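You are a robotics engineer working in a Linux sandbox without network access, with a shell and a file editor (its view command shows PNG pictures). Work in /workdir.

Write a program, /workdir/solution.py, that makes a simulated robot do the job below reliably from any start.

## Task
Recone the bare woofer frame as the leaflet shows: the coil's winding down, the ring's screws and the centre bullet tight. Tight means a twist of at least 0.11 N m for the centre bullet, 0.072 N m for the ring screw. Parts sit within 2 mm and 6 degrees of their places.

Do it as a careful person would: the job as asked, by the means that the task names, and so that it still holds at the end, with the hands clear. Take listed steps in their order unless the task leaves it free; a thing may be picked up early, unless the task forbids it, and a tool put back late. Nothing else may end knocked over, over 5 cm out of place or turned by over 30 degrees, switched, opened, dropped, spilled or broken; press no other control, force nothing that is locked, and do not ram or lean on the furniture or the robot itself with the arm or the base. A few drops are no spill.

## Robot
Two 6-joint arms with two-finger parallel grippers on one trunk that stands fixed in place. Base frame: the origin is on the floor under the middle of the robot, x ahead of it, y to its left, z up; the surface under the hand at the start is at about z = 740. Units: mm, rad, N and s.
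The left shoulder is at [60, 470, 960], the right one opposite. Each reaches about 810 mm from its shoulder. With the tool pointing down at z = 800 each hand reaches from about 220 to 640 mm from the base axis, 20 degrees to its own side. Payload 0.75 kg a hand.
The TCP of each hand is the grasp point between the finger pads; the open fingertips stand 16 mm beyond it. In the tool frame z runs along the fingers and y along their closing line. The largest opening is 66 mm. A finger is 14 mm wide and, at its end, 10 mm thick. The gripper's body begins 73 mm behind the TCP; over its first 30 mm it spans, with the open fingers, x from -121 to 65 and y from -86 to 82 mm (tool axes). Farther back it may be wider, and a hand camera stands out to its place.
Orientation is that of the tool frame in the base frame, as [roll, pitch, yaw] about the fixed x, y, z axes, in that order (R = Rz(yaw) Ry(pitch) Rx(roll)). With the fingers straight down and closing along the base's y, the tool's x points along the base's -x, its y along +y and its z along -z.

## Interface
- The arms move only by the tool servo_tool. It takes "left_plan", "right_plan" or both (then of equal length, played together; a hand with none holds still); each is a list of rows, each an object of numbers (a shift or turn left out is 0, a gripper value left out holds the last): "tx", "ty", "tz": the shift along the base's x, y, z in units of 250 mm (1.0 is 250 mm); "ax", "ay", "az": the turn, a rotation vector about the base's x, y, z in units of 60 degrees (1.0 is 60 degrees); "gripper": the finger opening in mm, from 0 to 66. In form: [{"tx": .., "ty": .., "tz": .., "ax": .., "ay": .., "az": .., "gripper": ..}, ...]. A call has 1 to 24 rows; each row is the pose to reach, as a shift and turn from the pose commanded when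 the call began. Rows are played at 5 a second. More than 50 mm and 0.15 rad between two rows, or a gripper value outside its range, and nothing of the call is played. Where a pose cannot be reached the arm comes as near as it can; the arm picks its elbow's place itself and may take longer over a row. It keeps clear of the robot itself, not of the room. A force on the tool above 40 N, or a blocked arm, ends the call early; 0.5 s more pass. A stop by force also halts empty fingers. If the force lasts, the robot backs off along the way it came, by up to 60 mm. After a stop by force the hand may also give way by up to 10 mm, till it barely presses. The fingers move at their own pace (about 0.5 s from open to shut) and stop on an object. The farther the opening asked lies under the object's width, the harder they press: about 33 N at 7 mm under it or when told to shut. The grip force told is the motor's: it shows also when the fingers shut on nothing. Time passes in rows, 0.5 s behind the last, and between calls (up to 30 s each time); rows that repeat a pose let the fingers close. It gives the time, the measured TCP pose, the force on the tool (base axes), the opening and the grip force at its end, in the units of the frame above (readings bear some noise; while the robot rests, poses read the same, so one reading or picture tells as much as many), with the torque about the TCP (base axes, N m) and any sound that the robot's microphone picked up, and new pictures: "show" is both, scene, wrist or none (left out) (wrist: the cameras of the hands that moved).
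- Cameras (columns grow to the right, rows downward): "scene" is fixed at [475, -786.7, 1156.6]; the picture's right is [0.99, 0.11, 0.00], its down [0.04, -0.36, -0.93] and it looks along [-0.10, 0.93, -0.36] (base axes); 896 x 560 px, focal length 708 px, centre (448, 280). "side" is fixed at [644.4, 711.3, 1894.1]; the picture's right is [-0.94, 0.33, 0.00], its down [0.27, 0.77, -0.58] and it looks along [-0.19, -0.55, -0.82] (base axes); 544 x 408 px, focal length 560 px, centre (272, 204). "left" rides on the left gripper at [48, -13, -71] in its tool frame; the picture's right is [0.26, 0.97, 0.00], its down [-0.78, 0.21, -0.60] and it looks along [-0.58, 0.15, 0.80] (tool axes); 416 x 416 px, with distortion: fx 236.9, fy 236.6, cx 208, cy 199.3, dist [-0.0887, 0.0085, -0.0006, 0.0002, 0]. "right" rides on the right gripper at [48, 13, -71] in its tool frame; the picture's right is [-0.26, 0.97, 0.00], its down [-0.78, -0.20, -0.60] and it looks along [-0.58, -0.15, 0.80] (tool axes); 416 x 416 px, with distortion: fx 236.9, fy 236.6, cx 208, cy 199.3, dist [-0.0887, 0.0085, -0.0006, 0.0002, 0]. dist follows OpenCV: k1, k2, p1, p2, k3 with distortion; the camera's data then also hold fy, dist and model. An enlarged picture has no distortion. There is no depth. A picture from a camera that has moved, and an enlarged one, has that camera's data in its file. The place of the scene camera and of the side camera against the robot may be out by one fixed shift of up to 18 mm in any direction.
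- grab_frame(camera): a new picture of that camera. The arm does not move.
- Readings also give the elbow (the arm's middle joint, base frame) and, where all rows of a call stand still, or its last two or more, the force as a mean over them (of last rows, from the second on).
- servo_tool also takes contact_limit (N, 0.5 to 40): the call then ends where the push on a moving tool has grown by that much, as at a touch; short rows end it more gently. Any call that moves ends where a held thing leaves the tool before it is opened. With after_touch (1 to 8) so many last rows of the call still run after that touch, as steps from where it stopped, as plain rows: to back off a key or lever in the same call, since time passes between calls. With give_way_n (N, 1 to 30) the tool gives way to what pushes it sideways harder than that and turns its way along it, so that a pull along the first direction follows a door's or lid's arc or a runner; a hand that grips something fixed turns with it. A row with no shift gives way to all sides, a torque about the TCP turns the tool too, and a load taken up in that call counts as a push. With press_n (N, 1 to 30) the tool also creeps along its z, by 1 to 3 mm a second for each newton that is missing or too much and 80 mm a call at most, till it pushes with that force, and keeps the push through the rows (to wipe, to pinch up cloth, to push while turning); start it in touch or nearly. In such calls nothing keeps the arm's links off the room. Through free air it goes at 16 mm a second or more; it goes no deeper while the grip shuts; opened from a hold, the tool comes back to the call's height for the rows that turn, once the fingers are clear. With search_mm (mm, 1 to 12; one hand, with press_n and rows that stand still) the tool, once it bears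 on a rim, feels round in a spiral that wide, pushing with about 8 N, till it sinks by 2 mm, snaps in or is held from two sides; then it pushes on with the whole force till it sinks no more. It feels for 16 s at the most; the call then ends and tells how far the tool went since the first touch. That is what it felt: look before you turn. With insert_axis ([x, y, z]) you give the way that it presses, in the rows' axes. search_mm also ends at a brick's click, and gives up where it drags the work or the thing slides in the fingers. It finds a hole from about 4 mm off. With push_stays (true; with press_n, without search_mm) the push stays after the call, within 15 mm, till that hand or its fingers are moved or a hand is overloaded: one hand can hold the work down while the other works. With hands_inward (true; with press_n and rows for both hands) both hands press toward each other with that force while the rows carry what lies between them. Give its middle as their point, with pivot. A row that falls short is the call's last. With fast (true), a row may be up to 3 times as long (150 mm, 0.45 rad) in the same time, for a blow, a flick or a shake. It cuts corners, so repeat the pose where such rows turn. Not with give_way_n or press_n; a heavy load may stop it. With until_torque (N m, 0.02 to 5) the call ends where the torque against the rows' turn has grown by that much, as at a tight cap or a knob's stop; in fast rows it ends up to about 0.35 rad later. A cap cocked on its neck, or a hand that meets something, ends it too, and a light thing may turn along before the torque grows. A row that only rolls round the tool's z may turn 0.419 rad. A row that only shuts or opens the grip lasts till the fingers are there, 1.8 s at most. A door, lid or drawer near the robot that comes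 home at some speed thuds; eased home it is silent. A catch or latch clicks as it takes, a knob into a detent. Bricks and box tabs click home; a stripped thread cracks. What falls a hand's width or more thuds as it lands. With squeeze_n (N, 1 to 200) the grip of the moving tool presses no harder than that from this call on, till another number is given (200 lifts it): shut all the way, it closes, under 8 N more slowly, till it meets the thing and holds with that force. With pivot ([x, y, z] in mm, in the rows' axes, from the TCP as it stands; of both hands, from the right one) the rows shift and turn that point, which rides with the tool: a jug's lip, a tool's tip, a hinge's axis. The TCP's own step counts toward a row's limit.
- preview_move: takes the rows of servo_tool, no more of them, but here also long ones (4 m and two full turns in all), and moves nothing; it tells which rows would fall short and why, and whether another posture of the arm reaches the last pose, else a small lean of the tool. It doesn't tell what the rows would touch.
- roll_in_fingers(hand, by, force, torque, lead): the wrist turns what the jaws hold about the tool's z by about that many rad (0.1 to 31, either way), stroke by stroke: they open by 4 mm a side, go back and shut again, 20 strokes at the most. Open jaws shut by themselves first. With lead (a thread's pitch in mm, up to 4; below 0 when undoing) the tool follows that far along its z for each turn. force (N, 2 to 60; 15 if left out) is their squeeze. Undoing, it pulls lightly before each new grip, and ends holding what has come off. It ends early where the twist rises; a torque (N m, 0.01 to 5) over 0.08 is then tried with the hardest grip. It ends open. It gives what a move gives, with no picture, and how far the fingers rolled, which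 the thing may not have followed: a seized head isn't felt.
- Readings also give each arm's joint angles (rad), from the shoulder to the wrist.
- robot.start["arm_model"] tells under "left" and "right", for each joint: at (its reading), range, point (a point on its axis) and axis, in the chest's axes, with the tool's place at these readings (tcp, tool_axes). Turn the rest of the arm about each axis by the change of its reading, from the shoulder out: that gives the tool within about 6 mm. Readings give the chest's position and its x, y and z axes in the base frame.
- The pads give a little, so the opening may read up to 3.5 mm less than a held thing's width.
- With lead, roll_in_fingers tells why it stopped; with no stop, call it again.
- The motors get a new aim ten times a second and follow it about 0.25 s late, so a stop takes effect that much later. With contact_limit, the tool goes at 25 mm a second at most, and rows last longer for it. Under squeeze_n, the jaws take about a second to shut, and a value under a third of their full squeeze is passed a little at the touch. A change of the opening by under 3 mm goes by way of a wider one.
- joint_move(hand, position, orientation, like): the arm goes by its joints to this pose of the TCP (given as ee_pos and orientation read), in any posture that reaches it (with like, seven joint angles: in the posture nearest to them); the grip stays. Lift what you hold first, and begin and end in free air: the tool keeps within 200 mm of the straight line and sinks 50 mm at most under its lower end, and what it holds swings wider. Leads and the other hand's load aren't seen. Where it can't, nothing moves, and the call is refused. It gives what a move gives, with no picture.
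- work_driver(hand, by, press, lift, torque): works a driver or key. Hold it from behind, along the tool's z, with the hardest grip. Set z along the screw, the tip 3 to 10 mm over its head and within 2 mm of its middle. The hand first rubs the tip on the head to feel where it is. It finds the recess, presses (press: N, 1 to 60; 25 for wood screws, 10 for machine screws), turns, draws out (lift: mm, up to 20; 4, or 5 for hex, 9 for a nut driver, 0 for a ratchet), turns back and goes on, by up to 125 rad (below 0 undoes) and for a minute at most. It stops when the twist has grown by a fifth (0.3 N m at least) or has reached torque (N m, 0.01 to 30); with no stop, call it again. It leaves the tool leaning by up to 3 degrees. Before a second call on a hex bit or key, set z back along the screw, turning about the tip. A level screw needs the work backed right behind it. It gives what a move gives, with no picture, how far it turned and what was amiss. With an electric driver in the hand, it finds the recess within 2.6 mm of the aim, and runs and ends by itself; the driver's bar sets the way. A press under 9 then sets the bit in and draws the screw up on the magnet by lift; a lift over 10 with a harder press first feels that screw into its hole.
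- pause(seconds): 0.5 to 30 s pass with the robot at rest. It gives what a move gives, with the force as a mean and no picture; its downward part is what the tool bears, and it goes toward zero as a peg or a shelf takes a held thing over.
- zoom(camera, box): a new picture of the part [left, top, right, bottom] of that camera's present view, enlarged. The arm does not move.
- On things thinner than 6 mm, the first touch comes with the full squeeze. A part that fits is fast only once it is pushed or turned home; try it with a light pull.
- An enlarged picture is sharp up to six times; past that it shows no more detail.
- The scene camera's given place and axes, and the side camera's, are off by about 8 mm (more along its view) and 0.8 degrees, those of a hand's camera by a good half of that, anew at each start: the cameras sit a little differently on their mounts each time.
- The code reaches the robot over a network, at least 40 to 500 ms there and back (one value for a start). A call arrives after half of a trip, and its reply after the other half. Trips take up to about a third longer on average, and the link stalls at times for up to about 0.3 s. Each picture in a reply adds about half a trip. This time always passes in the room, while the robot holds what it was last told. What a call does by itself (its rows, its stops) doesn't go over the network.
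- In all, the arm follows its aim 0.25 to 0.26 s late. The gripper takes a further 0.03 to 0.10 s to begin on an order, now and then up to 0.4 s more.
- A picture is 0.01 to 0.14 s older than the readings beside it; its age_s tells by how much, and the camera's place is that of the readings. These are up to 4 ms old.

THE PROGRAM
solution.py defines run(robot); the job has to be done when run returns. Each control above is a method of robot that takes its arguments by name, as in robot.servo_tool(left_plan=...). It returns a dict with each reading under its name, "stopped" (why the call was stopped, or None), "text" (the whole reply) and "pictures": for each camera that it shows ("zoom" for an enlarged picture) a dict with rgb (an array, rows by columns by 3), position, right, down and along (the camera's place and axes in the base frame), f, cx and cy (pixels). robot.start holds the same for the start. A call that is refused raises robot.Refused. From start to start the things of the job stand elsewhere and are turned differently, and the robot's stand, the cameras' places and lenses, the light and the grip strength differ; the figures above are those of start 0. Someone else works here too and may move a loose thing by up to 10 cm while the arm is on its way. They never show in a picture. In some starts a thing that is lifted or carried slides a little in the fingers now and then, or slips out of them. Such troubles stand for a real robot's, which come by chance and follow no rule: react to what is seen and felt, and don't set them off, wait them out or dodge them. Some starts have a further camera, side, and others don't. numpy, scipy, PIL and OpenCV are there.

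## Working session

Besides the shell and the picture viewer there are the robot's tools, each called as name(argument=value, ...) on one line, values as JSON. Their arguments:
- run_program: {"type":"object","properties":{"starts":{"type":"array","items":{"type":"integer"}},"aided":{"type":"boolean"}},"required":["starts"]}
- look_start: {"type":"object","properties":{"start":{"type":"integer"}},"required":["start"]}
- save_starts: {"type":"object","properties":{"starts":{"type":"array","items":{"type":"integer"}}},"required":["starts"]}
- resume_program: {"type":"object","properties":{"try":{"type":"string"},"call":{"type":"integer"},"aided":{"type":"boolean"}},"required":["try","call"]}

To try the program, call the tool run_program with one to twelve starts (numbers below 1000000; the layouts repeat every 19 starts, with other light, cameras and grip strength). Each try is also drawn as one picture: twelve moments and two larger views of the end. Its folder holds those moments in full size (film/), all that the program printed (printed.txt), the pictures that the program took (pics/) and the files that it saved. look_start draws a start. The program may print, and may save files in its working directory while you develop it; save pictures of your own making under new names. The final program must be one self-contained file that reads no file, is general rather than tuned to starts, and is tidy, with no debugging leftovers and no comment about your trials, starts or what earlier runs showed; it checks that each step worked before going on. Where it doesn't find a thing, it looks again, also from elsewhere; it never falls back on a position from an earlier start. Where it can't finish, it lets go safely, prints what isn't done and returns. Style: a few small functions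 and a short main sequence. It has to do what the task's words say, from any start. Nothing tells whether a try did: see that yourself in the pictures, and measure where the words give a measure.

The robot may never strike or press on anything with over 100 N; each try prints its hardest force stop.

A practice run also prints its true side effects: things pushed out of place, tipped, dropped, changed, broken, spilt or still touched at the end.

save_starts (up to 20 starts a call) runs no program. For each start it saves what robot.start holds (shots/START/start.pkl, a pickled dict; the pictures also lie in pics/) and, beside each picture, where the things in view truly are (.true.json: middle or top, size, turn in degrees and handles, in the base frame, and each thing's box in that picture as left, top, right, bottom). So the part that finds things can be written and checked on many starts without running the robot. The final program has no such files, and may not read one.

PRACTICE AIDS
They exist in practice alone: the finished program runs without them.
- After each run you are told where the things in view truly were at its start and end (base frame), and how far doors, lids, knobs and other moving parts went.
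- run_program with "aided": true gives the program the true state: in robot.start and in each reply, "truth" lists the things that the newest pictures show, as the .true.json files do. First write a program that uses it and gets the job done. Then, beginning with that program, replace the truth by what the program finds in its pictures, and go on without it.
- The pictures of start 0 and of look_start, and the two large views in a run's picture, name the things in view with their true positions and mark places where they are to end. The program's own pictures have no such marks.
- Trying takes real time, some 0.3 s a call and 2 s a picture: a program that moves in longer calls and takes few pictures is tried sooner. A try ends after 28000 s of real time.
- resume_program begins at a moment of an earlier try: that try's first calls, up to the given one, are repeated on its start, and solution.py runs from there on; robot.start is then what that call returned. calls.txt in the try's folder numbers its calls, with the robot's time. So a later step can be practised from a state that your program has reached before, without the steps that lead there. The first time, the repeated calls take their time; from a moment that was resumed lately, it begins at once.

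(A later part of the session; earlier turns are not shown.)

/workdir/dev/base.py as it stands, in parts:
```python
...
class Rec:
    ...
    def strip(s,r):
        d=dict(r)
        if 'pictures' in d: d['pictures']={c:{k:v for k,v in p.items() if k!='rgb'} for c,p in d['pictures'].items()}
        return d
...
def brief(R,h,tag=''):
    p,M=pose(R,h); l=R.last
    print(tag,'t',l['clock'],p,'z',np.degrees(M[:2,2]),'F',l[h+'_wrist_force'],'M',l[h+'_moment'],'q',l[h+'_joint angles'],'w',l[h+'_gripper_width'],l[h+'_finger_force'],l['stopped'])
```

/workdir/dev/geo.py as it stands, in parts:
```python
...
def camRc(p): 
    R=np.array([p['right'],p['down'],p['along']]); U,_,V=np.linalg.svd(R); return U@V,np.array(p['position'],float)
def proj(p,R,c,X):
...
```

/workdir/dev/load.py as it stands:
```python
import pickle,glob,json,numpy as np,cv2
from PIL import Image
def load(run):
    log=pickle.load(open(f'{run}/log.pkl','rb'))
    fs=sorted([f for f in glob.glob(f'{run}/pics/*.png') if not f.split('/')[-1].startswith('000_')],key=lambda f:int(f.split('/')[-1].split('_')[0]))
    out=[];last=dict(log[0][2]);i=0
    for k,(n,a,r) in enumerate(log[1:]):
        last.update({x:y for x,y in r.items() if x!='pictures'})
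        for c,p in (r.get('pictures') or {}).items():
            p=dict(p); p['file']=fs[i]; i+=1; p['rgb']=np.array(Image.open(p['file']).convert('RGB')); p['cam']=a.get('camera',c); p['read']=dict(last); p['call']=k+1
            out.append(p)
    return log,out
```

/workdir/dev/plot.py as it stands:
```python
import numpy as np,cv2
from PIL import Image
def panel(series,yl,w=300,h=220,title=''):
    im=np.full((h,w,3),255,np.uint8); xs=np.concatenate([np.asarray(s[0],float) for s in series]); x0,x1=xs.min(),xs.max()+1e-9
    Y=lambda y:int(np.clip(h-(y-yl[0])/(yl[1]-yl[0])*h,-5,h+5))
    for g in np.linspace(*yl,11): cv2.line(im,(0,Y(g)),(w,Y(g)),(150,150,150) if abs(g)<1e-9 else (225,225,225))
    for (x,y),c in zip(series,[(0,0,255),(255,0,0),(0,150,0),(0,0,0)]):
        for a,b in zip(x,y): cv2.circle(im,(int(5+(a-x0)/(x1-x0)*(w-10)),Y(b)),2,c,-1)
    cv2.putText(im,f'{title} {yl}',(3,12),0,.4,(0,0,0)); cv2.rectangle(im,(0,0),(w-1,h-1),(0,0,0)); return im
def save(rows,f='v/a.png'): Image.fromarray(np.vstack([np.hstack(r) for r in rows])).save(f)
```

View /workdir/v/a.png

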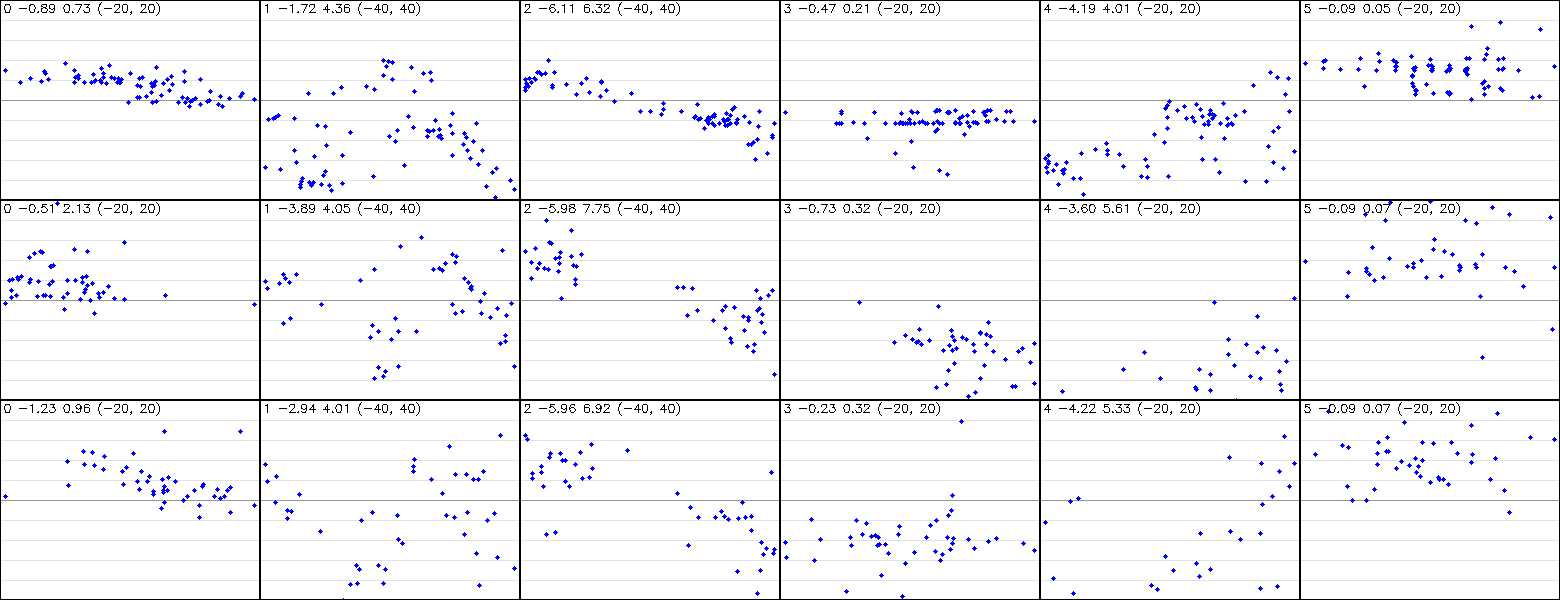

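```bash
cd /workdir; cat > dev/play3.py <<'E'
from cal import *; from kin import *
from plot import *; RR=[]
for row,(run,h) in enumerate((('runs/003_start1','left'),('runs/004_start10','left'))):
    log=pickle.load(open(run+'/log.pkl','rb')); r=log[0][2]; K=Kin(r['arm_model'][h])
    def pq(r):
        p=np.array(r[h+'_ee_pos']); M=Rot.from_euler('xyz',r[h+'_orientation']).as_matrix(); return p,M,K.ik(p,M,np.array(r[h+'_joint angles'])[J])
    def go(x):
      r=log[0][2]; p,M,q=pq(r); out=[]; p=p+x[:3]; M=Rot.from_rotvec(x[3:]/200).as_matrix()@M
      for n,a,r in log[1:]:
        if h+'_plan' in a:
            w=a[h+'_plan'][-1]; p=p+250*np.array([w['tx'],w['ty'],w['tz']]); M=Rot.from_rotvec(np.pi/3*np.array([w['ax'],w['ay'],w['az']])).as_matrix()@M
            q1=pq(r)[2]; qc=K.ik(p,M,q1); a,B,P,A=K.fk(q1,True); tau=np.cross(A,P[4]-P)@r[h+'_wrist_force']/1000+A@r[h+'_moment']
            if q1[2]>.6: out.append(np.r_[qc-q1,q1-q,tau])
            q=q1
      return np.array(out)
    def f(x):
        o=go(x); return np.concatenate([1000*o[:,j]-np.polyval([np.polyfit(o[:,12+j],o[:,j]*1000,1)[0],0],o[:,12+j]) for j in range(6)])
    s=least_squares(f,np.zeros(6),loss='soft_l1',diff_step=None,max_nfev=6); print(s.x); out=go(s.x)
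    RR.append([panel([(out[:,12+j],1000*out[:,j])],(-40,40) if j in(1,2) else (-20,20),260,200,f'{j} {out[:,12+j].min():.2f} {out[:,12+j].max():.2f}') for j in range(6)])
    for j in range(6):
        c=np.polyfit(out[:,12+j],out[:,j]*1000,1); m=np.abs(out[:,6+j])>.03; sg=np.sign(out[m,6+j])
        print(row,j,'mrad/Nm',c.round(1),'res',np.std(np.polyval(c,out[:,12+j])-out[:,j]*1000).round(1),'tau after long move',(out[m,12+j]*sg).mean().round(2),(out[m,12+j]*sg).std().round(2),'lag',(1000*out[m,j]*sg).mean().round(1),(1000*out[m,j]*sg).std().round(1))
save(RR)
E
python3 dev/play3.py
```

```text
[-0.47  1.03 -1.74 -1.79  0.59 -0.35]
0 0 mrad/Nm [-4.3 -0. ] res 1.6 tau after long move -0.17 0.19 lag 1.9 1.3
0 1 mrad/Nm [-7.5 -1.2] res 3.3 tau after long move -2.55 0.81 lag 22.3 5.7
0 2 mrad/Nm [-5.2 -2. ] res 4.3 tau after long move -1.39 1.41 lag 15.8 11.0
0 3 mrad/Nm [-28.6  -0.1] res 3.1 tau after long move -0.08 0.0 lag -0.9 1.5
0 4 mrad/Nm [-11.9  -0.2] res 3.0 tau after long move -0.3 0.31 lag 1.5 7.0
0 5 mrad/Nm [-3.4 -0.3] res 3.3 tau after long move -0.02 0.01 lag 3.1 1.5
[-1.6   1.59  2.68 -3.61  0.67  0.38]
1 0 mrad/Nm [-2.8  0.7] res 5.1 tau after long move -0.26 0.25 lag 2.4 3.7
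1 1 mrad/Nm [-7.  -3.9] res 8.1 tau after long move -1.84 0.99 lag 13.9 10.9
1 2 mrad/Nm [-5.6 -0.6] res 7.4 tau after long move -2.07 0.75 lag 13.1 8.3
1 3 mrad/Nm [-11.6   0. ] res 5.1 tau after long move -0.02 0.06 lag -3.2 8.5
1 4 mrad/Nm [-20.6  -0.3] res 6.8 tau after long move -0.3 0.11 lag 6.8 6.3
1 5 mrad/Nm [-23.4   3.2] res 6.8 tau after long move -0.0 0.04 lag -1.4 10.0
```

View /workdir/v/a.png

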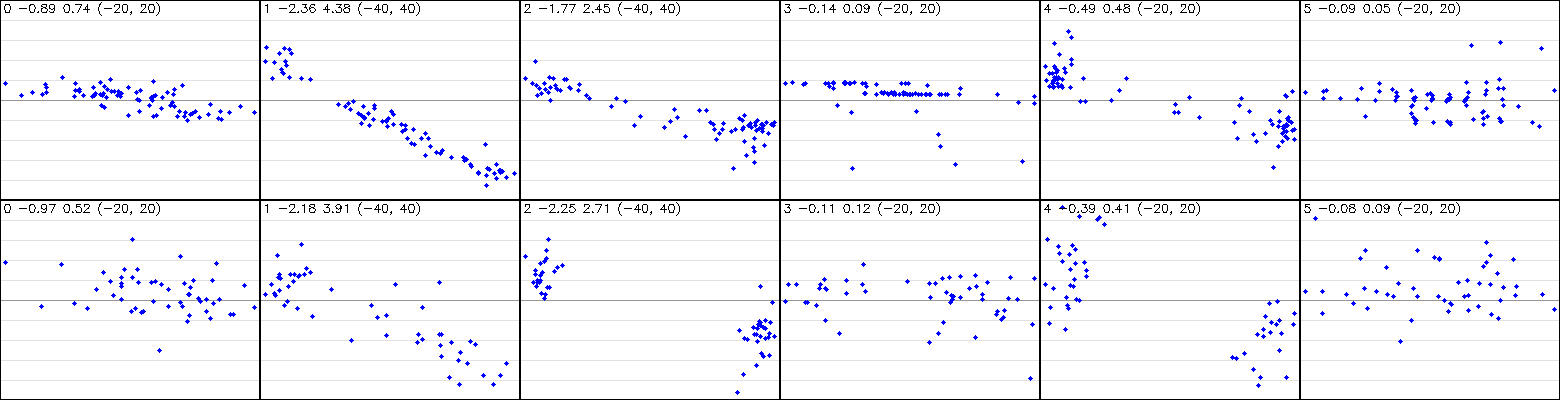

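```bash
cd /workdir
mkdir -p src; cat > src/a_geometry.py <<'E'
"""Recone the woofer: coil, spider, cone, clamp ring, four screws, centre bullet.

The arms' readings are off by millimetres and degrees, so each arm is first calibrated on the woofer
frame with its hand camera. Parts are located, on the bench and in the fingers, by fitting their outlines.
Lengths are in mm; poses are 4 x 4 matrices in the base frame.
"""
import cv2
import numpy as np
from scipy.ndimage import map_coordinates
from scipy.optimize import least_squares
from scipy.spatial.transform import Rotation

BENCH = 740.0
RIM = 805.0
UP = np.array([0.0, 0.0, 1.0])
inv, norm = np.linalg.inv, np.linalg.norm


class Trouble(Exception):
    """A step could not be done."""


# ---------------------------------------------------------------- geometry

def turn(vector):
    return cv2.Rodrigues(np.array(vector, float))[0]


def turn_vector(rotation):
    return Rotation.from_matrix(rotation).as_rotvec()


def about_y(angle):
    return turn([0, angle, 0])


def about_z(angle):
    return turn([0, 0, angle])


def pose(position=(0, 0, 0), rotation=None):
    matrix = np.eye(4)
    matrix[:3, 3] = position
    if rotation is not None:
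        matrix[:3, :3] = rotation
    return matrix


def nudged(matrix, step):
    """The pose shifted by step[:3] and turned about its own origin by step[3:], both in the outer axes."""
    return pose(matrix[:3, 3] + step[:3], turn(step[3:]) @ matrix[:3, :3])


def shifted(matrix, shift):
    return pose(matrix[:3, 3] + shift, matrix[:3, :3])


def gap(start, end):
    """The step that nudges one pose onto another."""
    return np.r_[end[:3, 3] - start[:3, 3], turn_vector(end[:3, :3] @ start[:3, :3].T)]


def placed(matrix, points):
    return np.asarray(points, float) @ matrix[:3, :3].T + matrix[:3, 3]


def heading(vector):
    return np.arctan2(vector[1], vector[0])


def level(angle):
    return np.stack([np.cos(angle), np.sin(angle), np.zeros_like(angle)], -1)


def wrapped(angle, period=2 * np.pi):
    return (angle + period / 2) % period - period / 2


def hand_down(yaw, tilt=0.0):
    """Fingers down, leaning by tilt about their closing line so that they point toward yaw."""
    return about_z(yaw) @ about_y(np.pi - tilt)

E
cat > src/b_arm.py <<'E'

# ---------------------------------------------------------------- arms

UPPER_ARM, UPPER_ARM_BEND, FOREARM, HAND = 305.85, 0.196, 300.0, 199.8
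REACH = 597.0
JOINT_PLAY = np.array([2.0, 18.0, 10.0, 2.0, 6.0, 2.0]) / 1000
DEGREE = np.pi / 180
ERROR_SPREAD = np.r_[np.array([1, 1, 1, 3, 3, 3]) * DEGREE, [4.0] * 3, [0.5 * DEGREE] * 2, [4.0] * 3, [0.5 * DEGREE] * 3]


def forward(q):
    """The tool's pose, seen from the shoulder, at these six joint angles."""
    waist, pitch = about_z(q[0]), q[1] + q[2]
    wrist = waist @ (UPPER_ARM * about_y(q[1] + UPPER_ARM_BEND)[:, 2] + FOREARM * about_y(pitch)[:, 2])
    rotation = waist @ about_y(pitch) @ about_z(q[3]) @ about_y(q[4]) @ about_z(q[5])
    return pose(wrist + HAND * rotation[:, 2], rotation)


def backward(tool):
    """The joint angles, elbow up, for a tool pose seen from the shoulder."""
    wrist = tool[:3, 3] - HAND * tool[:3, 2]
    span = min(norm(wrist), UPPER_ARM + FOREARM - 1e-3)
    bend = np.arccos((span ** 2 - UPPER_ARM ** 2 - FOREARM ** 2) / (2 * UPPER_ARM * FOREARM))
    upper = np.arctan2(norm(wrist[:2]), wrist[2]) - np.arctan2(FOREARM * np.sin(bend), UPPER_ARM + FOREARM * np.cos(bend))
    rest = (about_z(heading(wrist)) @ about_y(upper + bend)).T @ tool[:3, :3]
    return np.array([heading(wrist), upper - UPPER_ARM_BEND, bend + UPPER_ARM_BEND, heading(rest[:, 2]),
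                     np.arccos(np.clip(rest[2, 2], -1, 1)), np.arctan2(rest[2, 1], -rest[2, 0])])


def camera_pose(picture):
    axes = np.array([picture["right"], picture["down"], picture["along"]]).T
    return pose(picture["position"], Rotation.from_matrix(axes).as_matrix())


class Arm:
    """One arm. Its poses are true ones: the readings, corrected by the calibrated errors."""

    def __init__(self, robot, name):
        self.robot, self.name = robot, name
        self.side = 1 if name == "left" else -1
        self.shoulder = np.array(robot.start["arm_model"][name]["point"][1]) + robot.start["chest position"]
        self.error = np.zeros(len(ERROR_SPREAD))
        self.lag = np.zeros(6)
        self.lens = robot.start["pictures"][name]
        self.note(robot.start)
        self.mount = inv(shifted(forward(self.q), self.shoulder)) @ camera_pose(self.lens)

    def note(self, reply):
        rotation = Rotation.from_euler("xyz", reply[self.name + "_orientation"]).as_matrix()
        self.q = backward(pose(reply[self.name + "_ee_pos"] - self.shoulder, rotation))
        self.opening = reply[self.name + "_gripper_width"]
        self.reply = reply
        return reply

    def base(self, error):
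        return pose(self.shoulder + error[6:9], turn([error[9], error[10], 0]))

    def tool(self, q=None, error=None):
        q, error = self.q if q is None else q, self.error if error is None else error
        return self.base(error) @ forward(q + error[:6])

    def eye(self, error=None):
        """The hand camera's pose in the tool frame."""
        return nudged(self.mount, (self.error if error is None else error)[11:])

    def joints(self, tool):
        return backward(inv(self.base(self.error)) @ tool) - self.error[:6]

    def reaches(self, tool, margin=0.0):
        q = self.joints(tool)
        span = norm(tool[:3, 3] - HAND * tool[:3, 2] - self.base(self.error)[:3, 3])
        return 200 < span < REACH - margin and abs(q[3]) < 1.5 and 0.3 < q[4] < 2.1 and abs(q[5]) < 2.85

    def send(self, aims, **options):
        """Plays rows that take the command through these joint angles, counted from the present command."""
        command, before = self.q + self.lag, self.q
        rows, gripper = [], options.pop("gripper", None)
        for aim in aims:
            step = gap(forward(command), forward(aim)) / np.repeat([250, np.pi / 3], 3)
            rows.append(dict(zip(("tx", "ty", "tz", "ax", "ay", "az"), map(float, step))))
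            if gripper is not None:
                rows[-1]["gripper"] = float(gripper)
        reply = self.note(self.robot.servo_tool(**{self.name + "_plan": rows}, **options))
        self.lag = np.zeros(6) if reply["stopped"] else aims[-1] - self.q
        return reply

    def move(self, goal, pace=35.0, **options):
        """Moves the tool in a straight line; each joint is led by its play, so that friction does not bend the line."""
        start, first, last = self.tool(), self.q, self.joints(goal)
        step = gap(start, goal)
        count = int(np.ceil(max(norm(step[:3]) / pace, norm(step[3:]) / 0.1, 1)))
        path = [first] + [self.joints(nudged(start, step * (i + 1) / count)) for i in range(count)]
        aims = [b + JOINT_PLAY * np.clip((b - a) * count / 0.001, -1, 1) for a, b in zip(path, path[1:])]
        aims.append(aims[-1])
        for i in range(0, len(aims), 24):
            reply = self.send(aims[i:i + 24], **options)
            if reply["stopped"]:
                break
        return reply

E
cat > dev/e3.py <<'E'
def run(robot):
    R=Rec(robot); rng=np.random.default_rng(1)
    try:
        arms=[Arm(R,'left'),Arm(R,'right')]
        for a in arms: a.move(pose([250,a.side*400,1030],hand_down(-a.side*.3)))
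        for a in arms:
            for k in range(5):
                p=np.array([rng.uniform(300,400),a.side*rng.uniform(30,300),rng.uniform(870,900)])
                az=heading(p-a.shoulder); T=pose(p,hand_down(az+rng.uniform(-1,1)*(k%2),.3*(k==2)))
                for d in ([0,0,0],[0,0,-30],[1.5,0,0],[0,1,0],[0,0,1],[0,0,10]):
                    T=shifted(T,d)
                    for i in range(3):
                        a.move(T,pace=35 if d==[0,0,0] else 5); print(a.name[0],k,d,i,gap(T,a.tool())[:3],'dq',1000*(a.q-a.joints(T)),'lag',1000*a.lag)
            a.move(pose([250,a.side*400,1030],hand_down(-a.side*.3)))
    finally:
        R.save()
E
sed -n '1,/^def pose/p' dev/base.py | head -n -1 > dev/rec.py
cat > build.sh <<'E'
#!/bin/bash
# build.sh [dev file]: library pieces + recorder + experiment
cd /workdir; if [ -n "$1" ]; then cat src/[a-y]_*.py dev/rec.py "$@" > solution.py; else cat src/*.py > solution.py; fi; python3 -m py_compile solution.py
E
chmod +x build.sh; ./build.sh dev/e3.py
```

```text
(no output)
```

run_program(starts=[1])

```text
start 1: the program ran to its end; ended at 257 s after 184 calls; force stops 0; side effects: none; picture: runs/005_start1/film.png
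truly, at the start (base frame, mm): bare woofer frame middle [359.0, 81.0, 776.0], turned -102.0 degrees; voice coil middle [403.0, 203.0, 760.0], turned -100.0 degrees; spider ring middle [338.0, 323.0, 754.0], turned -87.0 degrees; paper cone middle [495.0, 355.0, 754.0], turned -139.0 degrees; clamp ring middle [392.0, -195.0, 744.0], turned 4.0 degrees; centre bullet middle [504.0, -91.0, 777.0], turned -97.0 degrees; ring screw middle [574.0, 85.0, 749.0], turned -17.0 degrees; ring screw middle [382.0, -83.0, 749.0], turned 5.0 degrees; ring screw middle [560.0, 216.0, 749.0], turned -150.0 degrees; ring screw middle [494.0, 101.0, 749.0], turned 118.0 degrees; electric cross screwdriver middle [549.0, -148.0, 899.0], turned -90.0 degrees; way bar (green end pushed in: it drives in; red: o middle [544.0, -148.0, 848.0], slid to 5.0 (shut -5.0, open 5.0); cross screwdriver middle [550.0, -234.0, 841.0], turned -90.0 degrees; electric cross screwdriver shaft middle [550.0, -148.0, 795.0], turned to -0.0 degrees (shut 0.0, open 360.0); leaflet middle [746.0, 225.0, 873.0], turned -84.0 degrees
truly, at the end (base frame, mm): bare woofer frame middle [359.0, 81.0, 776.0], turned -102.0 degrees; voice coil middle [403.0, 203.0, 760.0], turned -100.0 degrees; spider ring middle [338.0, 323.0, 754.0], turned -87.0 degrees; paper cone middle [495.0, 355.0, 754.0], turned -139.0 degrees; clamp ring middle [392.0, -195.0, 744.0], turned 4.0 degrees; centre bullet middle [504.0, -91.0, 777.0], turned -97.0 degrees; ring screw middle [574.0, 85.0, 749.0], turned -17.0 degrees; ring screw middle [382.0, -83.0, 749.0], turned 5.0 degrees; ring screw middle [560.0, 216.0, 749.0], turned -150.0 degrees; ring screw middle [494.0, 101.0, 749.0], turned 118.0 degrees; scrap tray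 middle [420.0, -490.0, 754.0], turned -90.0 degrees; cross screwdriver middle [550.0, -234.0, 841.0], turned -90.0 degrees; mini-speaker body middle [380.0, -680.0, 767.0], turned -90.0 degrees; electric cross screwdriver middle [549.0, -148.0, 899.0], turned -90.0 degrees; way bar (green end pushed in: it drives in; red: o middle [544.0, -148.0, 848.0], slid to 5.0 (shut -5.0, open 5.0)
truly, parts that move: way bar (green end pushed in: it drives in; red: o slides from -5 (shut) to 5 (open) mm: 5 at the start, 5 to 5 on the way, 5 at the end; electric cross screwdriver shaft turns from 0 (shut) to 360 (open) degrees: -0 at the start, -0 to -0 on the way, -0 at the end
3 [0, 0, 10] 2 [-3.05 -1.9   1.21] dq [-11.2    2.35  -7.96  26.97  31.7  -26.75] lag [ 13.2  -20.35  17.96 -28.97 -37.7   28.75]
r 4 [0, 0, 0] 0 [-0.96 -2.68  1.12] dq [-14.18  -1.27  -2.18  25.76  18.02 -32.07] lag [ 16.18  19.27  -7.82 -27.76 -12.02  34.07]
r 4 [0, 0, 0] 1 [-2.96 -3.38 -1.28] dq [-10.33  -1.26   7.14  23.62  10.52 -25.3 ] lag [ 12.33  19.26   2.86 -25.62 -16.52  27.3 ]
r 4 [0, 0, 0] 2 [0.54 0.02 2.12] dq [-10.69  -1.27  -6.19  21.52   9.82 -24.61] lag [ 12.69  19.27  -3.81 -23.52 -15.82  26.61]
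r 4 [0, 0, -30] 0 [-1.76 -4.48  0.72] dq [-13.03  -5.95   6.67  21.3   13.67 -28.39] lag [ 15.03  23.95   3.33 -23.3  -19.67  30.39]
r 4 [0, 0, -30] 1 [-0.66 -2.68  0.42] dq [-12.24  -2.49   2.37  21.47   9.49 -27.77] lag [ 14.24  20.49 -12.37 -23.47 -15.49  29.77]
r 4 [0, 0, -30] 2 [-0.46 -2.38  0.52] dq [-12.13  -1.71   0.72  21.43  10.39 -29.62] lag [ 14.13  19.71 -10.72 -23.43 -16.39  31.62]
r 4 [1.5, 0, 0] 0 [-0.56 -0.78  1.92] dq [ -9.28  -4.5   -0.63  21.56   8.55 -26.86] lag [ 11.28  22.5   -9.37 -23.56 -14.55  28.86]
r 4 [1.5, 0, 0] 1 [-2.26 -2.38  0.12] dq [ -8.52  -3.99   6.    21.46   7.39 -26.06] lag [ 10.52  21.99   0.34 -23.46 -13.39  28.06]
r 4 [1.5, 0, 0] 2 [-0.46 -0.48  1.92] dq [-10.02  -4.23  -1.02  24.06   7.71 -27.07] lag [ 12.02  22.23  -8.98 -26.06 -13.71  29.07]
r 4 [0, 1, 0] 0 [ 0.54 -0.28  2.12] dq [-11.67  -3.56  -2.89  24.09   6.91 -28.73] lag [ 13.67  21.56  -7.11 -26.09 -12.91  30.73]
r 4 [0, 1, 0] 1 [-2.16 -3.28 -0.58] dq [-10.71  -2.7    6.89  22.62   8.21 -26.88] lag [ 12.71  20.7    3.11 -24.62 -14.21  28.88]
r 4 [0, 1, 0] 2 [-1.56 -2.78 -0.08] dq [-11.61  -3.22   5.64  23.91   7.03 -28.56] lag [ 13.61  21.22 -15.64 -25.91 -13.03  30.56]
r 4 [0, 0, 1] 0 [-1.26 -2.48 -0.98] dq [-11.7   -0.35   4.78  23.9    5.02 -28.62] lag [ 13.7   18.35 -14.78 -25.9  -11.02  30.62]
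r 4 [0, 0, 1] 1 [ 0.14 -0.78  0.72] dq [-11.68  -0.97  -1.26  24.     5.68 -28.66] lag [ 13.68   7.22  -8.74 -26.   -11.68  30.66]
r 4 [0, 0, 1] 2 [-2.36 -3.48 -1.58] dq [-10.62  -0.43   7.42  22.53   7.43 -27.7 ] lag [ 12.62  17.83   2.58 -24.53 -13.43  29.7 ]
r 4 [0, 0, 10] 0 [-0.36 -1.98  2.42] dq [-11.6   -4.13  -3.14  20.82  16.69 -28.02] lag [ 13.6  -13.87  -6.86 -22.82 -10.69  30.02]
r 4 [0, 0, 10] 1 [-2.06 -4.18  0.02] dq [-12.9   -4.52   7.18  23.15  11.84 -30.69] lag [ 14.9   22.52   2.82 -25.15 -17.84  32.69]
r 4 [0, 0, 10] 2 [-0.16 -1.58  0.72] dq [-11.37  -2.02   0.38  21.04   7.06 -28.08] lag [ 13.37  20.02 -10.38 -23.04 -13.06  30.08]
```

```bash
cd /workdir; grep -E "\[0, 0, 0\] 2|\[0, 0, 10\] 2" runs/005_start1/printed.txt | sed 's/  */ /g'; python3 -c "
import pickle
log=pickle.load(open('runs/005_start1/log.pkl','rb'))
import collections
c=collections.Counter(l for n,a,r in log for l in r['text'].split('\n') if not l.startswith(('left','right','clock','chest')))
print(c)"
```

```text
l 0 [0, 0, 0] 2 [ 0.22 0.77 -0.72] dq [ 5.5 -0.26 3.36 -6.93 -5.03 13.55] lag [ -7.5 4.28 -13.36 8.93 -0.97 -15.55]
l 0 [0, 0, 10] 2 [-0.78 -0.03 1.18] dq [ 3.74 -5.82 3.59 -11.12 -0.65 12.75] lag [ -5.74 23.82 -13.59 13.12 2.03 -14.75]
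l 1 [0, 0, 0] 2 [ 0.22 2.2 -2.53] dq [ 6.53 1.53 7. -6.57 -4.33 11.24] lag [ -8.53 -19.53 1.95 8.57 -1.67 -13.24]
l 1 [0, 0, 10] 2 [-0.18 -0.3 -0.63] dq [ 4.2 1.93 -0.67 -12.08 -0.16 14.87] lag [ -6.2 -19.93 -6.46 14.08 -4.35 -16.87]
l 2 [0, 0, 0] 2 [-1.26 1.16 -5.11] dq [ 3.66 6.35 5.97 -15.11 -3.23 12.86] lag [ -5.66 -24.35 -15.97 17.11 9.23 -14.86]
l 2 [0, 0, 10] 2 [-1.26 1.66 -8.01] dq [ 1.37 13.08 3.95 -5.59 -2. 5.68] lag [ -3.37 -31.08 -7.18 7.59 8. -7.68]
l 3 [0, 0, 0] 2 [-1.47 2.02 -0.1 ] dq [ 5.98 0.01 0.45 -8.95 11.35 9.91] lag [ -7.98 17.99 -10.45 10.95 -5.35 -11.91]
l 3 [0, 0, 10] 2 [0.03 0.02 0.3 ] dq [ 5.02 -1.18 0.52 -11.03 -0.38 15.75] lag [ -7.02 19.18 -7.7 13.03 -5.62 -17.75]
l 4 [0, 0, 0] 2 [-0.8 -0.14 -1.9 ] dq [ 2.38 3.16 2.27 -9.87 -3.37 9.55] lag [ -4.38 -21.16 -12.27 11.87 -2.63 -11.55]
l 4 [0, 0, 10] 2 [-1. 1.56 -2.7 ] dq [ 3.53 2.49 6.63 -7.78 -4.04 10.03] lag [ -5.53 -20.49 -16.63 9.78 10.04 -12.03]
r 0 [0, 0, 0] 2 [-1.24 -2.79 -1.56] dq [ -9.15 1.64 2.9 18.62 9.65 -14.4 ] lag [ 11.15 -19.64 7.1 -20.62 -15.65 16.4 ]
r 0 [0, 0, 10] 2 [-0.14 0.51 -0.46] dq [ -7.58 4.3 -5.74 22.31 5.81 -21.13] lag [ 9.58 -22.3 -4.26 -24.31 -11.81 23.13]
r 1 [0, 0, 0] 2 [-1.27 -1.01 0.56] dq [-4.51 -4.79 5.41 10.18 0.68 -9.55] lag [ 6.51 22.79 -15.41 -12.18 5.32 11.55]
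r 1 [0, 0, 10] 2 [-2.87 -1.41 -0.94] dq [ -5.7 -1.13 5.59 16.87 6.47 -18.56] lag [ 7.7 3.72 -15.59 -18.87 -0.47 20.56]
r 2 [0, 0, 0] 2 [-2.67 -0.12 4.02] dq [ -9.85 -15.57 -0.99 39.08 20.11 -41.2 ] lag [ 11.85 33.57 6.99 -41.08 -26.11 43.2 ]
r 2 [0, 0, 10] 2 [-1.67 -1.42 4.92] dq [-19.95 -17.62 -3.1 58.45 27.13 -74.74] lag [ 21.95 35.62 -6.9 -60.45 -33.13 76.74]
r 3 [0, 0, 0] 2 [-2.65 -3.1 1.11] dq [-15.38 5.4 -11.6 28.01 38.75 -25. ] lag [ 17.38 -23.4 21.6 -30.01 -44.75 27. ]
r 3 [0, 0, 10] 2 [-3.05 -1.9 1.21] dq [-11.2 2.35 -7.96 26.97 31.7 -26.75] lag [ 13.2 -20.35 17.96 -28.97 -37.7 28.75]
r 4 [0, 0, 0] 2 [0.54 0.02 2.12] dq [-10.69 -1.27 -6.19 21.52 9.82 -24.61] lag [ 12.69 19.27 -3.81 -23.52 -15.82 26.61]
r 4 [0, 0, 10] 2 [-0.16 -1.58 0.72] dq [-11.37 -2.02 0.38 21.04 7.06 -28.08] lag [ 13.37 20.02 -10.38 -23.04 -13.06 30.08]
Counter()
```

```bash
cd /workdir; cat > dev/e4.py <<'E'
def run(robot):
    R=Rec(robot); out=[]
    try:
        arms=[Arm(R,'left'),Arm(R,'right')]
        for a,p in zip(arms,([360,40,900],[330,-300,870])):
            T=pose(p,hand_down(heading(np.array(p)-a.shoulder))); a.move(T); a.note(R.pause(seconds=2))
            q0=a.q+a.lag; rec=[]; c=np.zeros(6)
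            def step(d):
                nonlocal c
                c=c+d*np.array([.4,1.5,-1,.4,.7,.4])/1000
                a.send([q0+c]*2); rec.append(np.r_[a.reply['clock'],c,a.q-q0,a.reply[a.name+'_wrist_force']])
            for d in [-30,0,0,0,0,0,0]+[3]*14+[0,0,0]+[-3]*14+[0,0,0]+[30,0,0,0,0,-5,-5,-5,0,0,0]: step(d)
            out.append(np.array(rec)); a.move(pose([250,a.side*400,1030],hand_down(-a.side*.3)))
    finally:
        pickle.dump(out,open('out.pkl','wb'))
E
./build.sh dev/e4.py
```

```text
(no output)
```

run_program(starts=[1,20])

```text
start 1: the program ran to its end; ended at 141 s after 110 calls; force stops 0; side effects: none; picture: runs/006_start1/film.png
truly, at the start (base frame, mm): bare woofer frame middle [359.0, 81.0, 776.0], turned -102.0 degrees; voice coil middle [403.0, 203.0, 760.0], turned -100.0 degrees; spider ring middle [338.0, 323.0, 754.0], turned -87.0 degrees; paper cone middle [495.0, 355.0, 754.0], turned -139.0 degrees; clamp ring middle [392.0, -195.0, 744.0], turned 4.0 degrees; centre bullet middle [504.0, -91.0, 777.0], turned -97.0 degrees; ring screw middle [574.0, 85.0, 749.0], turned -17.0 degrees; ring screw middle [382.0, -83.0, 749.0], turned 5.0 degrees; ring screw middle [560.0, 216.0, 749.0], turned -150.0 degrees; ring screw middle [494.0, 101.0, 749.0], turned 118.0 degrees; electric cross screwdriver middle [549.0, -148.0, 899.0], turned -90.0 degrees; way bar (green end pushed in: it drives in; red: o middle [544.0, -148.0, 848.0], slid to 5.0 (shut -5.0, open 5.0); cross screwdriver middle [550.0, -234.0, 841.0], turned -90.0 degrees; electric cross screwdriver shaft middle [550.0, -148.0, 795.0], turned to -0.0 degrees (shut 0.0, open 360.0); leaflet middle [746.0, 225.0, 873.0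], turned -84.0 degrees
truly, at the end (base frame, mm): bare woofer frame middle [359.0, 81.0, 776.0], turned -102.0 degrees; voice coil middle [403.0, 203.0, 760.0], turned -100.0 degrees; spider ring middle [338.0, 323.0, 754.0], turned -87.0 degrees; paper cone middle [495.0, 355.0, 754.0], turned -139.0 degrees; clamp ring middle [392.0, -195.0, 744.0], turned 4.0 degrees; centre bullet middle [504.0, -91.0, 777.0], turned -97.0 degrees; ring screw middle [574.0, 85.0, 749.0], turned -17.0 degrees; ring screw middle [382.0, -83.0, 749.0], turned 5.0 degrees; ring screw middle [560.0, 216.0, 749.0], turned -150.0 degrees; ring screw middle [494.0, 101.0, 749.0], turned 118.0 degrees; scrap tray middle [420.0, -490.0, 754.0], turned -90.0 degrees; cross screwdriver middle [550.0, -234.0, 841.0], turned -90.0 degrees; electric cross screwdriver middle [549.0, -148.0, 899.0], turned -90.0 degrees; mini-speaker body middle [380.0, -680.0, 767.0], turned -90.0 degrees; way bar (green end pushed in: it drives in; red: o middle [544.0, -148.0, 848.0], slid to 5.0 (shut -5.0, open 5.0)
truly, parts that move: way bar (green end pushed in: it drives in; red: o slides from -5 (shut) to 5 (open) mm: 5 at the start, 5 to 5 on the way, 5 at the end; electric cross screwdriver shaft turns from 0 (shut) to 360 (open) degrees: -0 at the start, -0 to -0 on the way, -0 at the end

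start 20: the program crashed; ended at 72 s after 55 calls; force stops 0; side effects: none; picture: runs/006_start20/film.png
truly, at the start (base frame, mm): bare woofer frame middle [359.0, 82.0, 776.0], turned -102.0 degrees; voice coil middle [403.0, 203.0, 760.0], turned -100.0 degrees; spider ring middle [337.0, 324.0, 754.0], turned -87.0 degrees; paper cone middle [495.0, 355.0, 754.0], turned -139.0 degrees; clamp ring middle [392.0, -195.0, 744.0], turned 4.0 degrees; centre bullet middle [504.0, -91.0, 777.0], turned -97.0 degrees; ring screw middle [574.0, 85.0, 749.0], turned -17.0 degrees; ring screw middle [382.0, -83.0, 749.0], turned 5.0 degrees; ring screw middle [560.0, 216.0, 749.0], turned -150.0 degrees; ring screw middle [494.0, 101.0, 749.0], turned 118.0 degrees; electric cross screwdriver middle [549.0, -147.0, 899.0], turned -90.0 degrees; way bar (green end pushed in: it drives in; red: o middle [544.0, -147.0, 848.0], slid to 5.0 (shut -5.0, open 5.0); electric cross screwdriver shaft middle [550.0, -147.0, 795.0], turned to -0.0 degrees (shut 0.0, open 360.0); cross screwdriver middle [550.0, -234.0, 841.0], turned -90.0 degrees; leaflet middle [746.0, 226.0, 873.0], turned -84.0 degrees
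truly, at the end (base frame, mm): bare woofer frame middle [359.0, 82.0, 776.0], turned -102.0 degrees; voice coil middle [403.0, 203.0, 760.0], turned -100.0 degrees; spider ring middle [337.0, 324.0, 754.0], turned -87.0 degrees; paper cone middle [495.0, 355.0, 754.0], turned -139.0 degrees; clamp ring middle [392.0, -195.0, 744.0], turned 4.0 degrees; centre bullet middle [504.0, -91.0, 777.0], turned -97.0 degrees; ring screw middle [574.0, 85.0, 749.0], turned -17.0 degrees; ring screw middle [382.0, -83.0, 749.0], turned 5.0 degrees; ring screw middle [560.0, 216.0, 749.0], turned -150.0 degrees; ring screw middle [494.0, 101.0, 749.0], turned 118.0 degrees; electric cross screwdriver middle [549.0, -147.0, 899.0], turned -90.0 degrees; way bar (green end pushed in: it drives in; red: o middle [544.0, -147.0, 848.0], slid to 5.0 (shut -5.0, open 5.0); electric cross screwdriver shaft middle [550.0, -147.0, 795.0], turned to -0.0 degrees (shut 0.0, open 360.0); cross screwdriver middle [550.0, -234.0, 841.0], turned -90.0 degrees; leaflet middle [746.0, 226.0, 873.0], turned -84.0 degrees
truly, parts that move: way bar (green end pushed in: it drives in; red: o slides from -5 (shut) to 5 (open) mm: 5 at the start, 5 to 5 on the way, 5 at the end; electric cross screwdriver shaft turns from 0 (shut) to 360 (open) degrees: -0 at the start, -0 to -0 on the way, -0 at the end
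Traceback (most recent call last):
  File "solution.py", line 210, in run
    out.append(np.array(rec)); a.move(pose([250,a.side*400,1030],hand_down(-a.side*.3)))
                               ~~~~~~^^^^^^^^^^^^^^^^^^^^^^^^^^^^^^^^^^^^^^^^^^^^^^^^^^^
  File "solution.py", line 178, in move
    reply = self.send(aims[i:i + 24], **options)
  File "solution.py", line 165, in send
    reply = self.note(self.robot.servo_tool(**{self.name + "_plan": rows}, **options))
                      ~~~~~~~~~~~~~~~~~~~~~^^^^^^^^^^^^^^^^^^^^^^^^^^^^^^^^^^^^^^^^^^
  File "solution.py", line 195, in f
    r=getattr(s.r,n)(**k); s.log.append((n,k,s.strip(r))); s.last.update(r); return r
Refused: row 1 steps farther than a row can; nothing moved
```

```bash
cd /workdir; python3 - <<'E'
import sys,pickle,glob; sys.path.insert(0,'dev')
from plot import *
RR=[]
for f in sorted(glob.glob('runs/006*/out.pkl')):
    for o in pickle.load(open(f,'rb')):
        RR.append([panel([(o[:,0],1000*(o[:,1+j]-o[:,1+j].mean())),(o[:,0],1000*(o[:,7+j]-o[:,1+j].mean()))],(-50,50) if j==1 else (-25,25),340,200,str(j)) for j in (0,1,2,3,4)])
save(RR)
E
```

```text
(no output)
```

View /workdir/v/a.png

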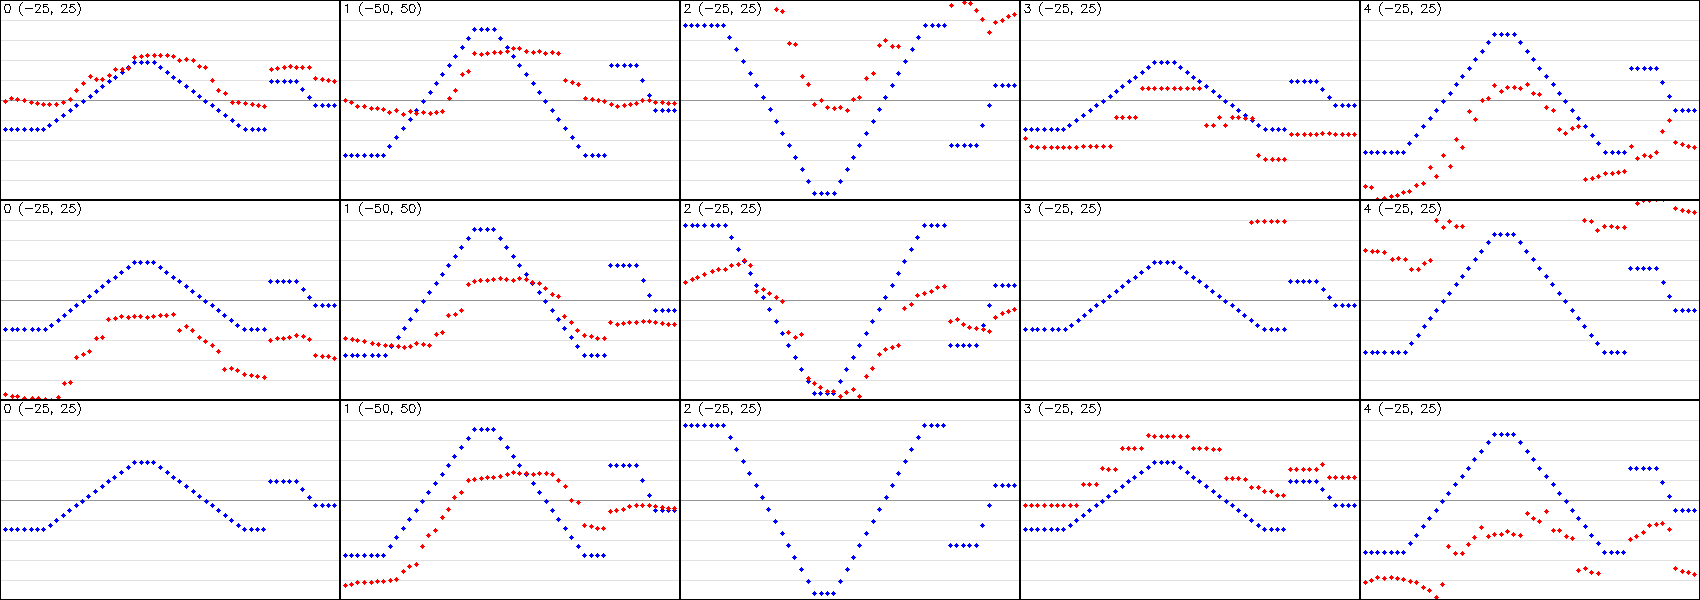

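```bash
cd /workdir; cat > dev/e5.py <<'E'
def run(robot):
    R=Rec(robot); out=[]
    try:
        arms=[Arm(R,'left'),Arm(R,'right')]
        for a in arms: a.move(pose([250,a.side*400,1030],hand_down(-a.side*.3))); a.lag*=0
        a=arms[0]; p=[360,80,880]
        T=pose(p,hand_down(heading(np.array(p)-a.shoulder))); a.move(T); a.note(R.pause(seconds=2))
        q0=a.q.copy(); c=np.zeros(6)
        for j,s in enumerate((1,3,1.5,1.5,1.5)):
            rec=[]
            for d in [0]+[1]*22+[-1]*22:
                c1=c.copy(); c1[j]+=d*s/1000
                a.lag=q0+c-a.q; a.send([q0+c1]*3); c=c1; rec.append(np.r_[a.reply['clock'],c,a.q-q0,a.reply[a.name+'_wrist_force'],a.reply[a.name+'_moment'],a.q])
            out.append(np.array(rec))
    finally:
        pickle.dump(out,open('out.pkl','wb'))
E
./build.sh dev/e5.py
```

```text
(no output)
```

run_program(starts=[1])

```text
start 1: the program ran to its end; ended at 324 s after 229 calls; force stops 0; side effects: none; picture: runs/007_start1/film.png
truly, at the start (base frame, mm): bare woofer frame middle [359.0, 81.0, 776.0], turned -102.0 degrees; voice coil middle [403.0, 203.0, 760.0], turned -100.0 degrees; spider ring middle [338.0, 323.0, 754.0], turned -87.0 degrees; paper cone middle [495.0, 355.0, 754.0], turned -139.0 degrees; clamp ring middle [392.0, -195.0, 744.0], turned 4.0 degrees; centre bullet middle [504.0, -91.0, 777.0], turned -97.0 degrees; ring screw middle [574.0, 85.0, 749.0], turned -17.0 degrees; ring screw middle [382.0, -83.0, 749.0], turned 5.0 degrees; ring screw middle [560.0, 216.0, 749.0], turned -150.0 degrees; ring screw middle [494.0, 101.0, 749.0], turned 118.0 degrees; electric cross screwdriver middle [549.0, -148.0, 899.0], turned -90.0 degrees; way bar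 (green end pushed in: it drives in; red: o middle [544.0, -148.0, 848.0], slid to 5.0 (shut -5.0, open 5.0); cross screwdriver middle [550.0, -234.0, 841.0], turned -90.0 degrees; electric cross screwdriver shaft middle [550.0, -148.0, 795.0], turned to -0.0 degrees (shut 0.0, open 360.0); leaflet middle [746.0, 225.0, 873.0], turned -84.0 degrees
truly, at the end (base frame, mm): bare woofer frame middle [359.0, 81.0, 776.0], turned -102.0 degrees; voice coil middle [403.0, 203.0, 760.0], turned -100.0 degrees; spider ring middle [338.0, 323.0, 754.0], turned -87.0 degrees; paper cone middle [495.0, 355.0, 754.0], turned -139.0 degrees; clamp ring middle [392.0, -195.0, 744.0], turned 4.0 degrees; centre bullet middle [504.0, -91.0, 777.0], turned -97.0 degrees; ring screw middle [574.0, 85.0, 749.0], turned -17.0 degrees; ring screw middle [382.0, -83.0, 749.0], turned 5.0 degrees; ring screw middle [560.0, 216.0, 749.0], turned -150.0 degrees; ring screw middle [494.0, 101.0, 749.0], turned 118.0 degrees; way bar (green end pushed in: it drives in; red: o middle [544.0, -148.0, 848.0], slid to 5.0 (shut -5.0, open 5.0); electric cross screwdriver middle [549.0, -148.0, 899.0], turned -90.0 degrees; electric cross screwdriver shaft middle [550.0, -148.0, 795.0], turned to -0.0 degrees (shut 0.0, open 360.0); scrap tray middle [420.0, -490.0, 754.0], turned -90.0 degrees; cross screwdriver middle [550.0, -234.0, 841.0], turned -90.0 degrees; leaflet middle [746.0, 225.0, 873.0], turned -84.0 degrees
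truly, parts that move: way bar (green end pushed in: it drives in; red: o slides from -5 (shut) to 5 (open) mm: 5 at the start, 5 to 5 on the way, 5 at the end; electric cross screwdriver shaft turns from 0 (shut) to 360 (open) degrees: -0 at the start, -0 to -0 on the way, -0 at the end
```

```bash
cd /workdir; cat > dev/p5.py <<'E'
import sys,pickle,glob; sys.path.insert(0,'dev'); sys.path.insert(0,'.')
from plot import *; from solution import *
def torque(q,F,M):
    T=forward(q); W=T[:3,3]-HAND*T[:3,2]; Z=about_z(q[0]); E=Z@(UPPER_ARM*about_y(q[1]+UPPER_ARM_BEND)[:,2]); B=Z@about_y(q[1]+q[2])
    A=np.array([UP,Z[:,1],Z[:,1],B[:,2],(B@about_z(q[3]))[:,1],T[:3,2]]); P=np.array([0*W,0*W,E,W,W,W])
    return np.cross(A,W-P)@F/1000+A@M
RR=[]
for o in pickle.load(open(glob.glob('runs/007*/out.pkl')[0],'rb')):
    tau=np.array([torque(r[19:],r[13:16],r[16:19]) for r in o]); k=[4,7.5,5,30,15]
    RR.append([panel([(o[:,0],1000*(o[:,1+j]-o[0,1+j])),(o[:,0],1000*(o[:,7+j]-o[0,7+j])),(o[:,0],-k[j]*tau[:,j])],(-30,70) if j==1 else (-15,35),340,190,str(j)) for j in (0,1,2,3,4)])
save(RR)
E
python3 dev/p5.py
```

```text
(no output)
```

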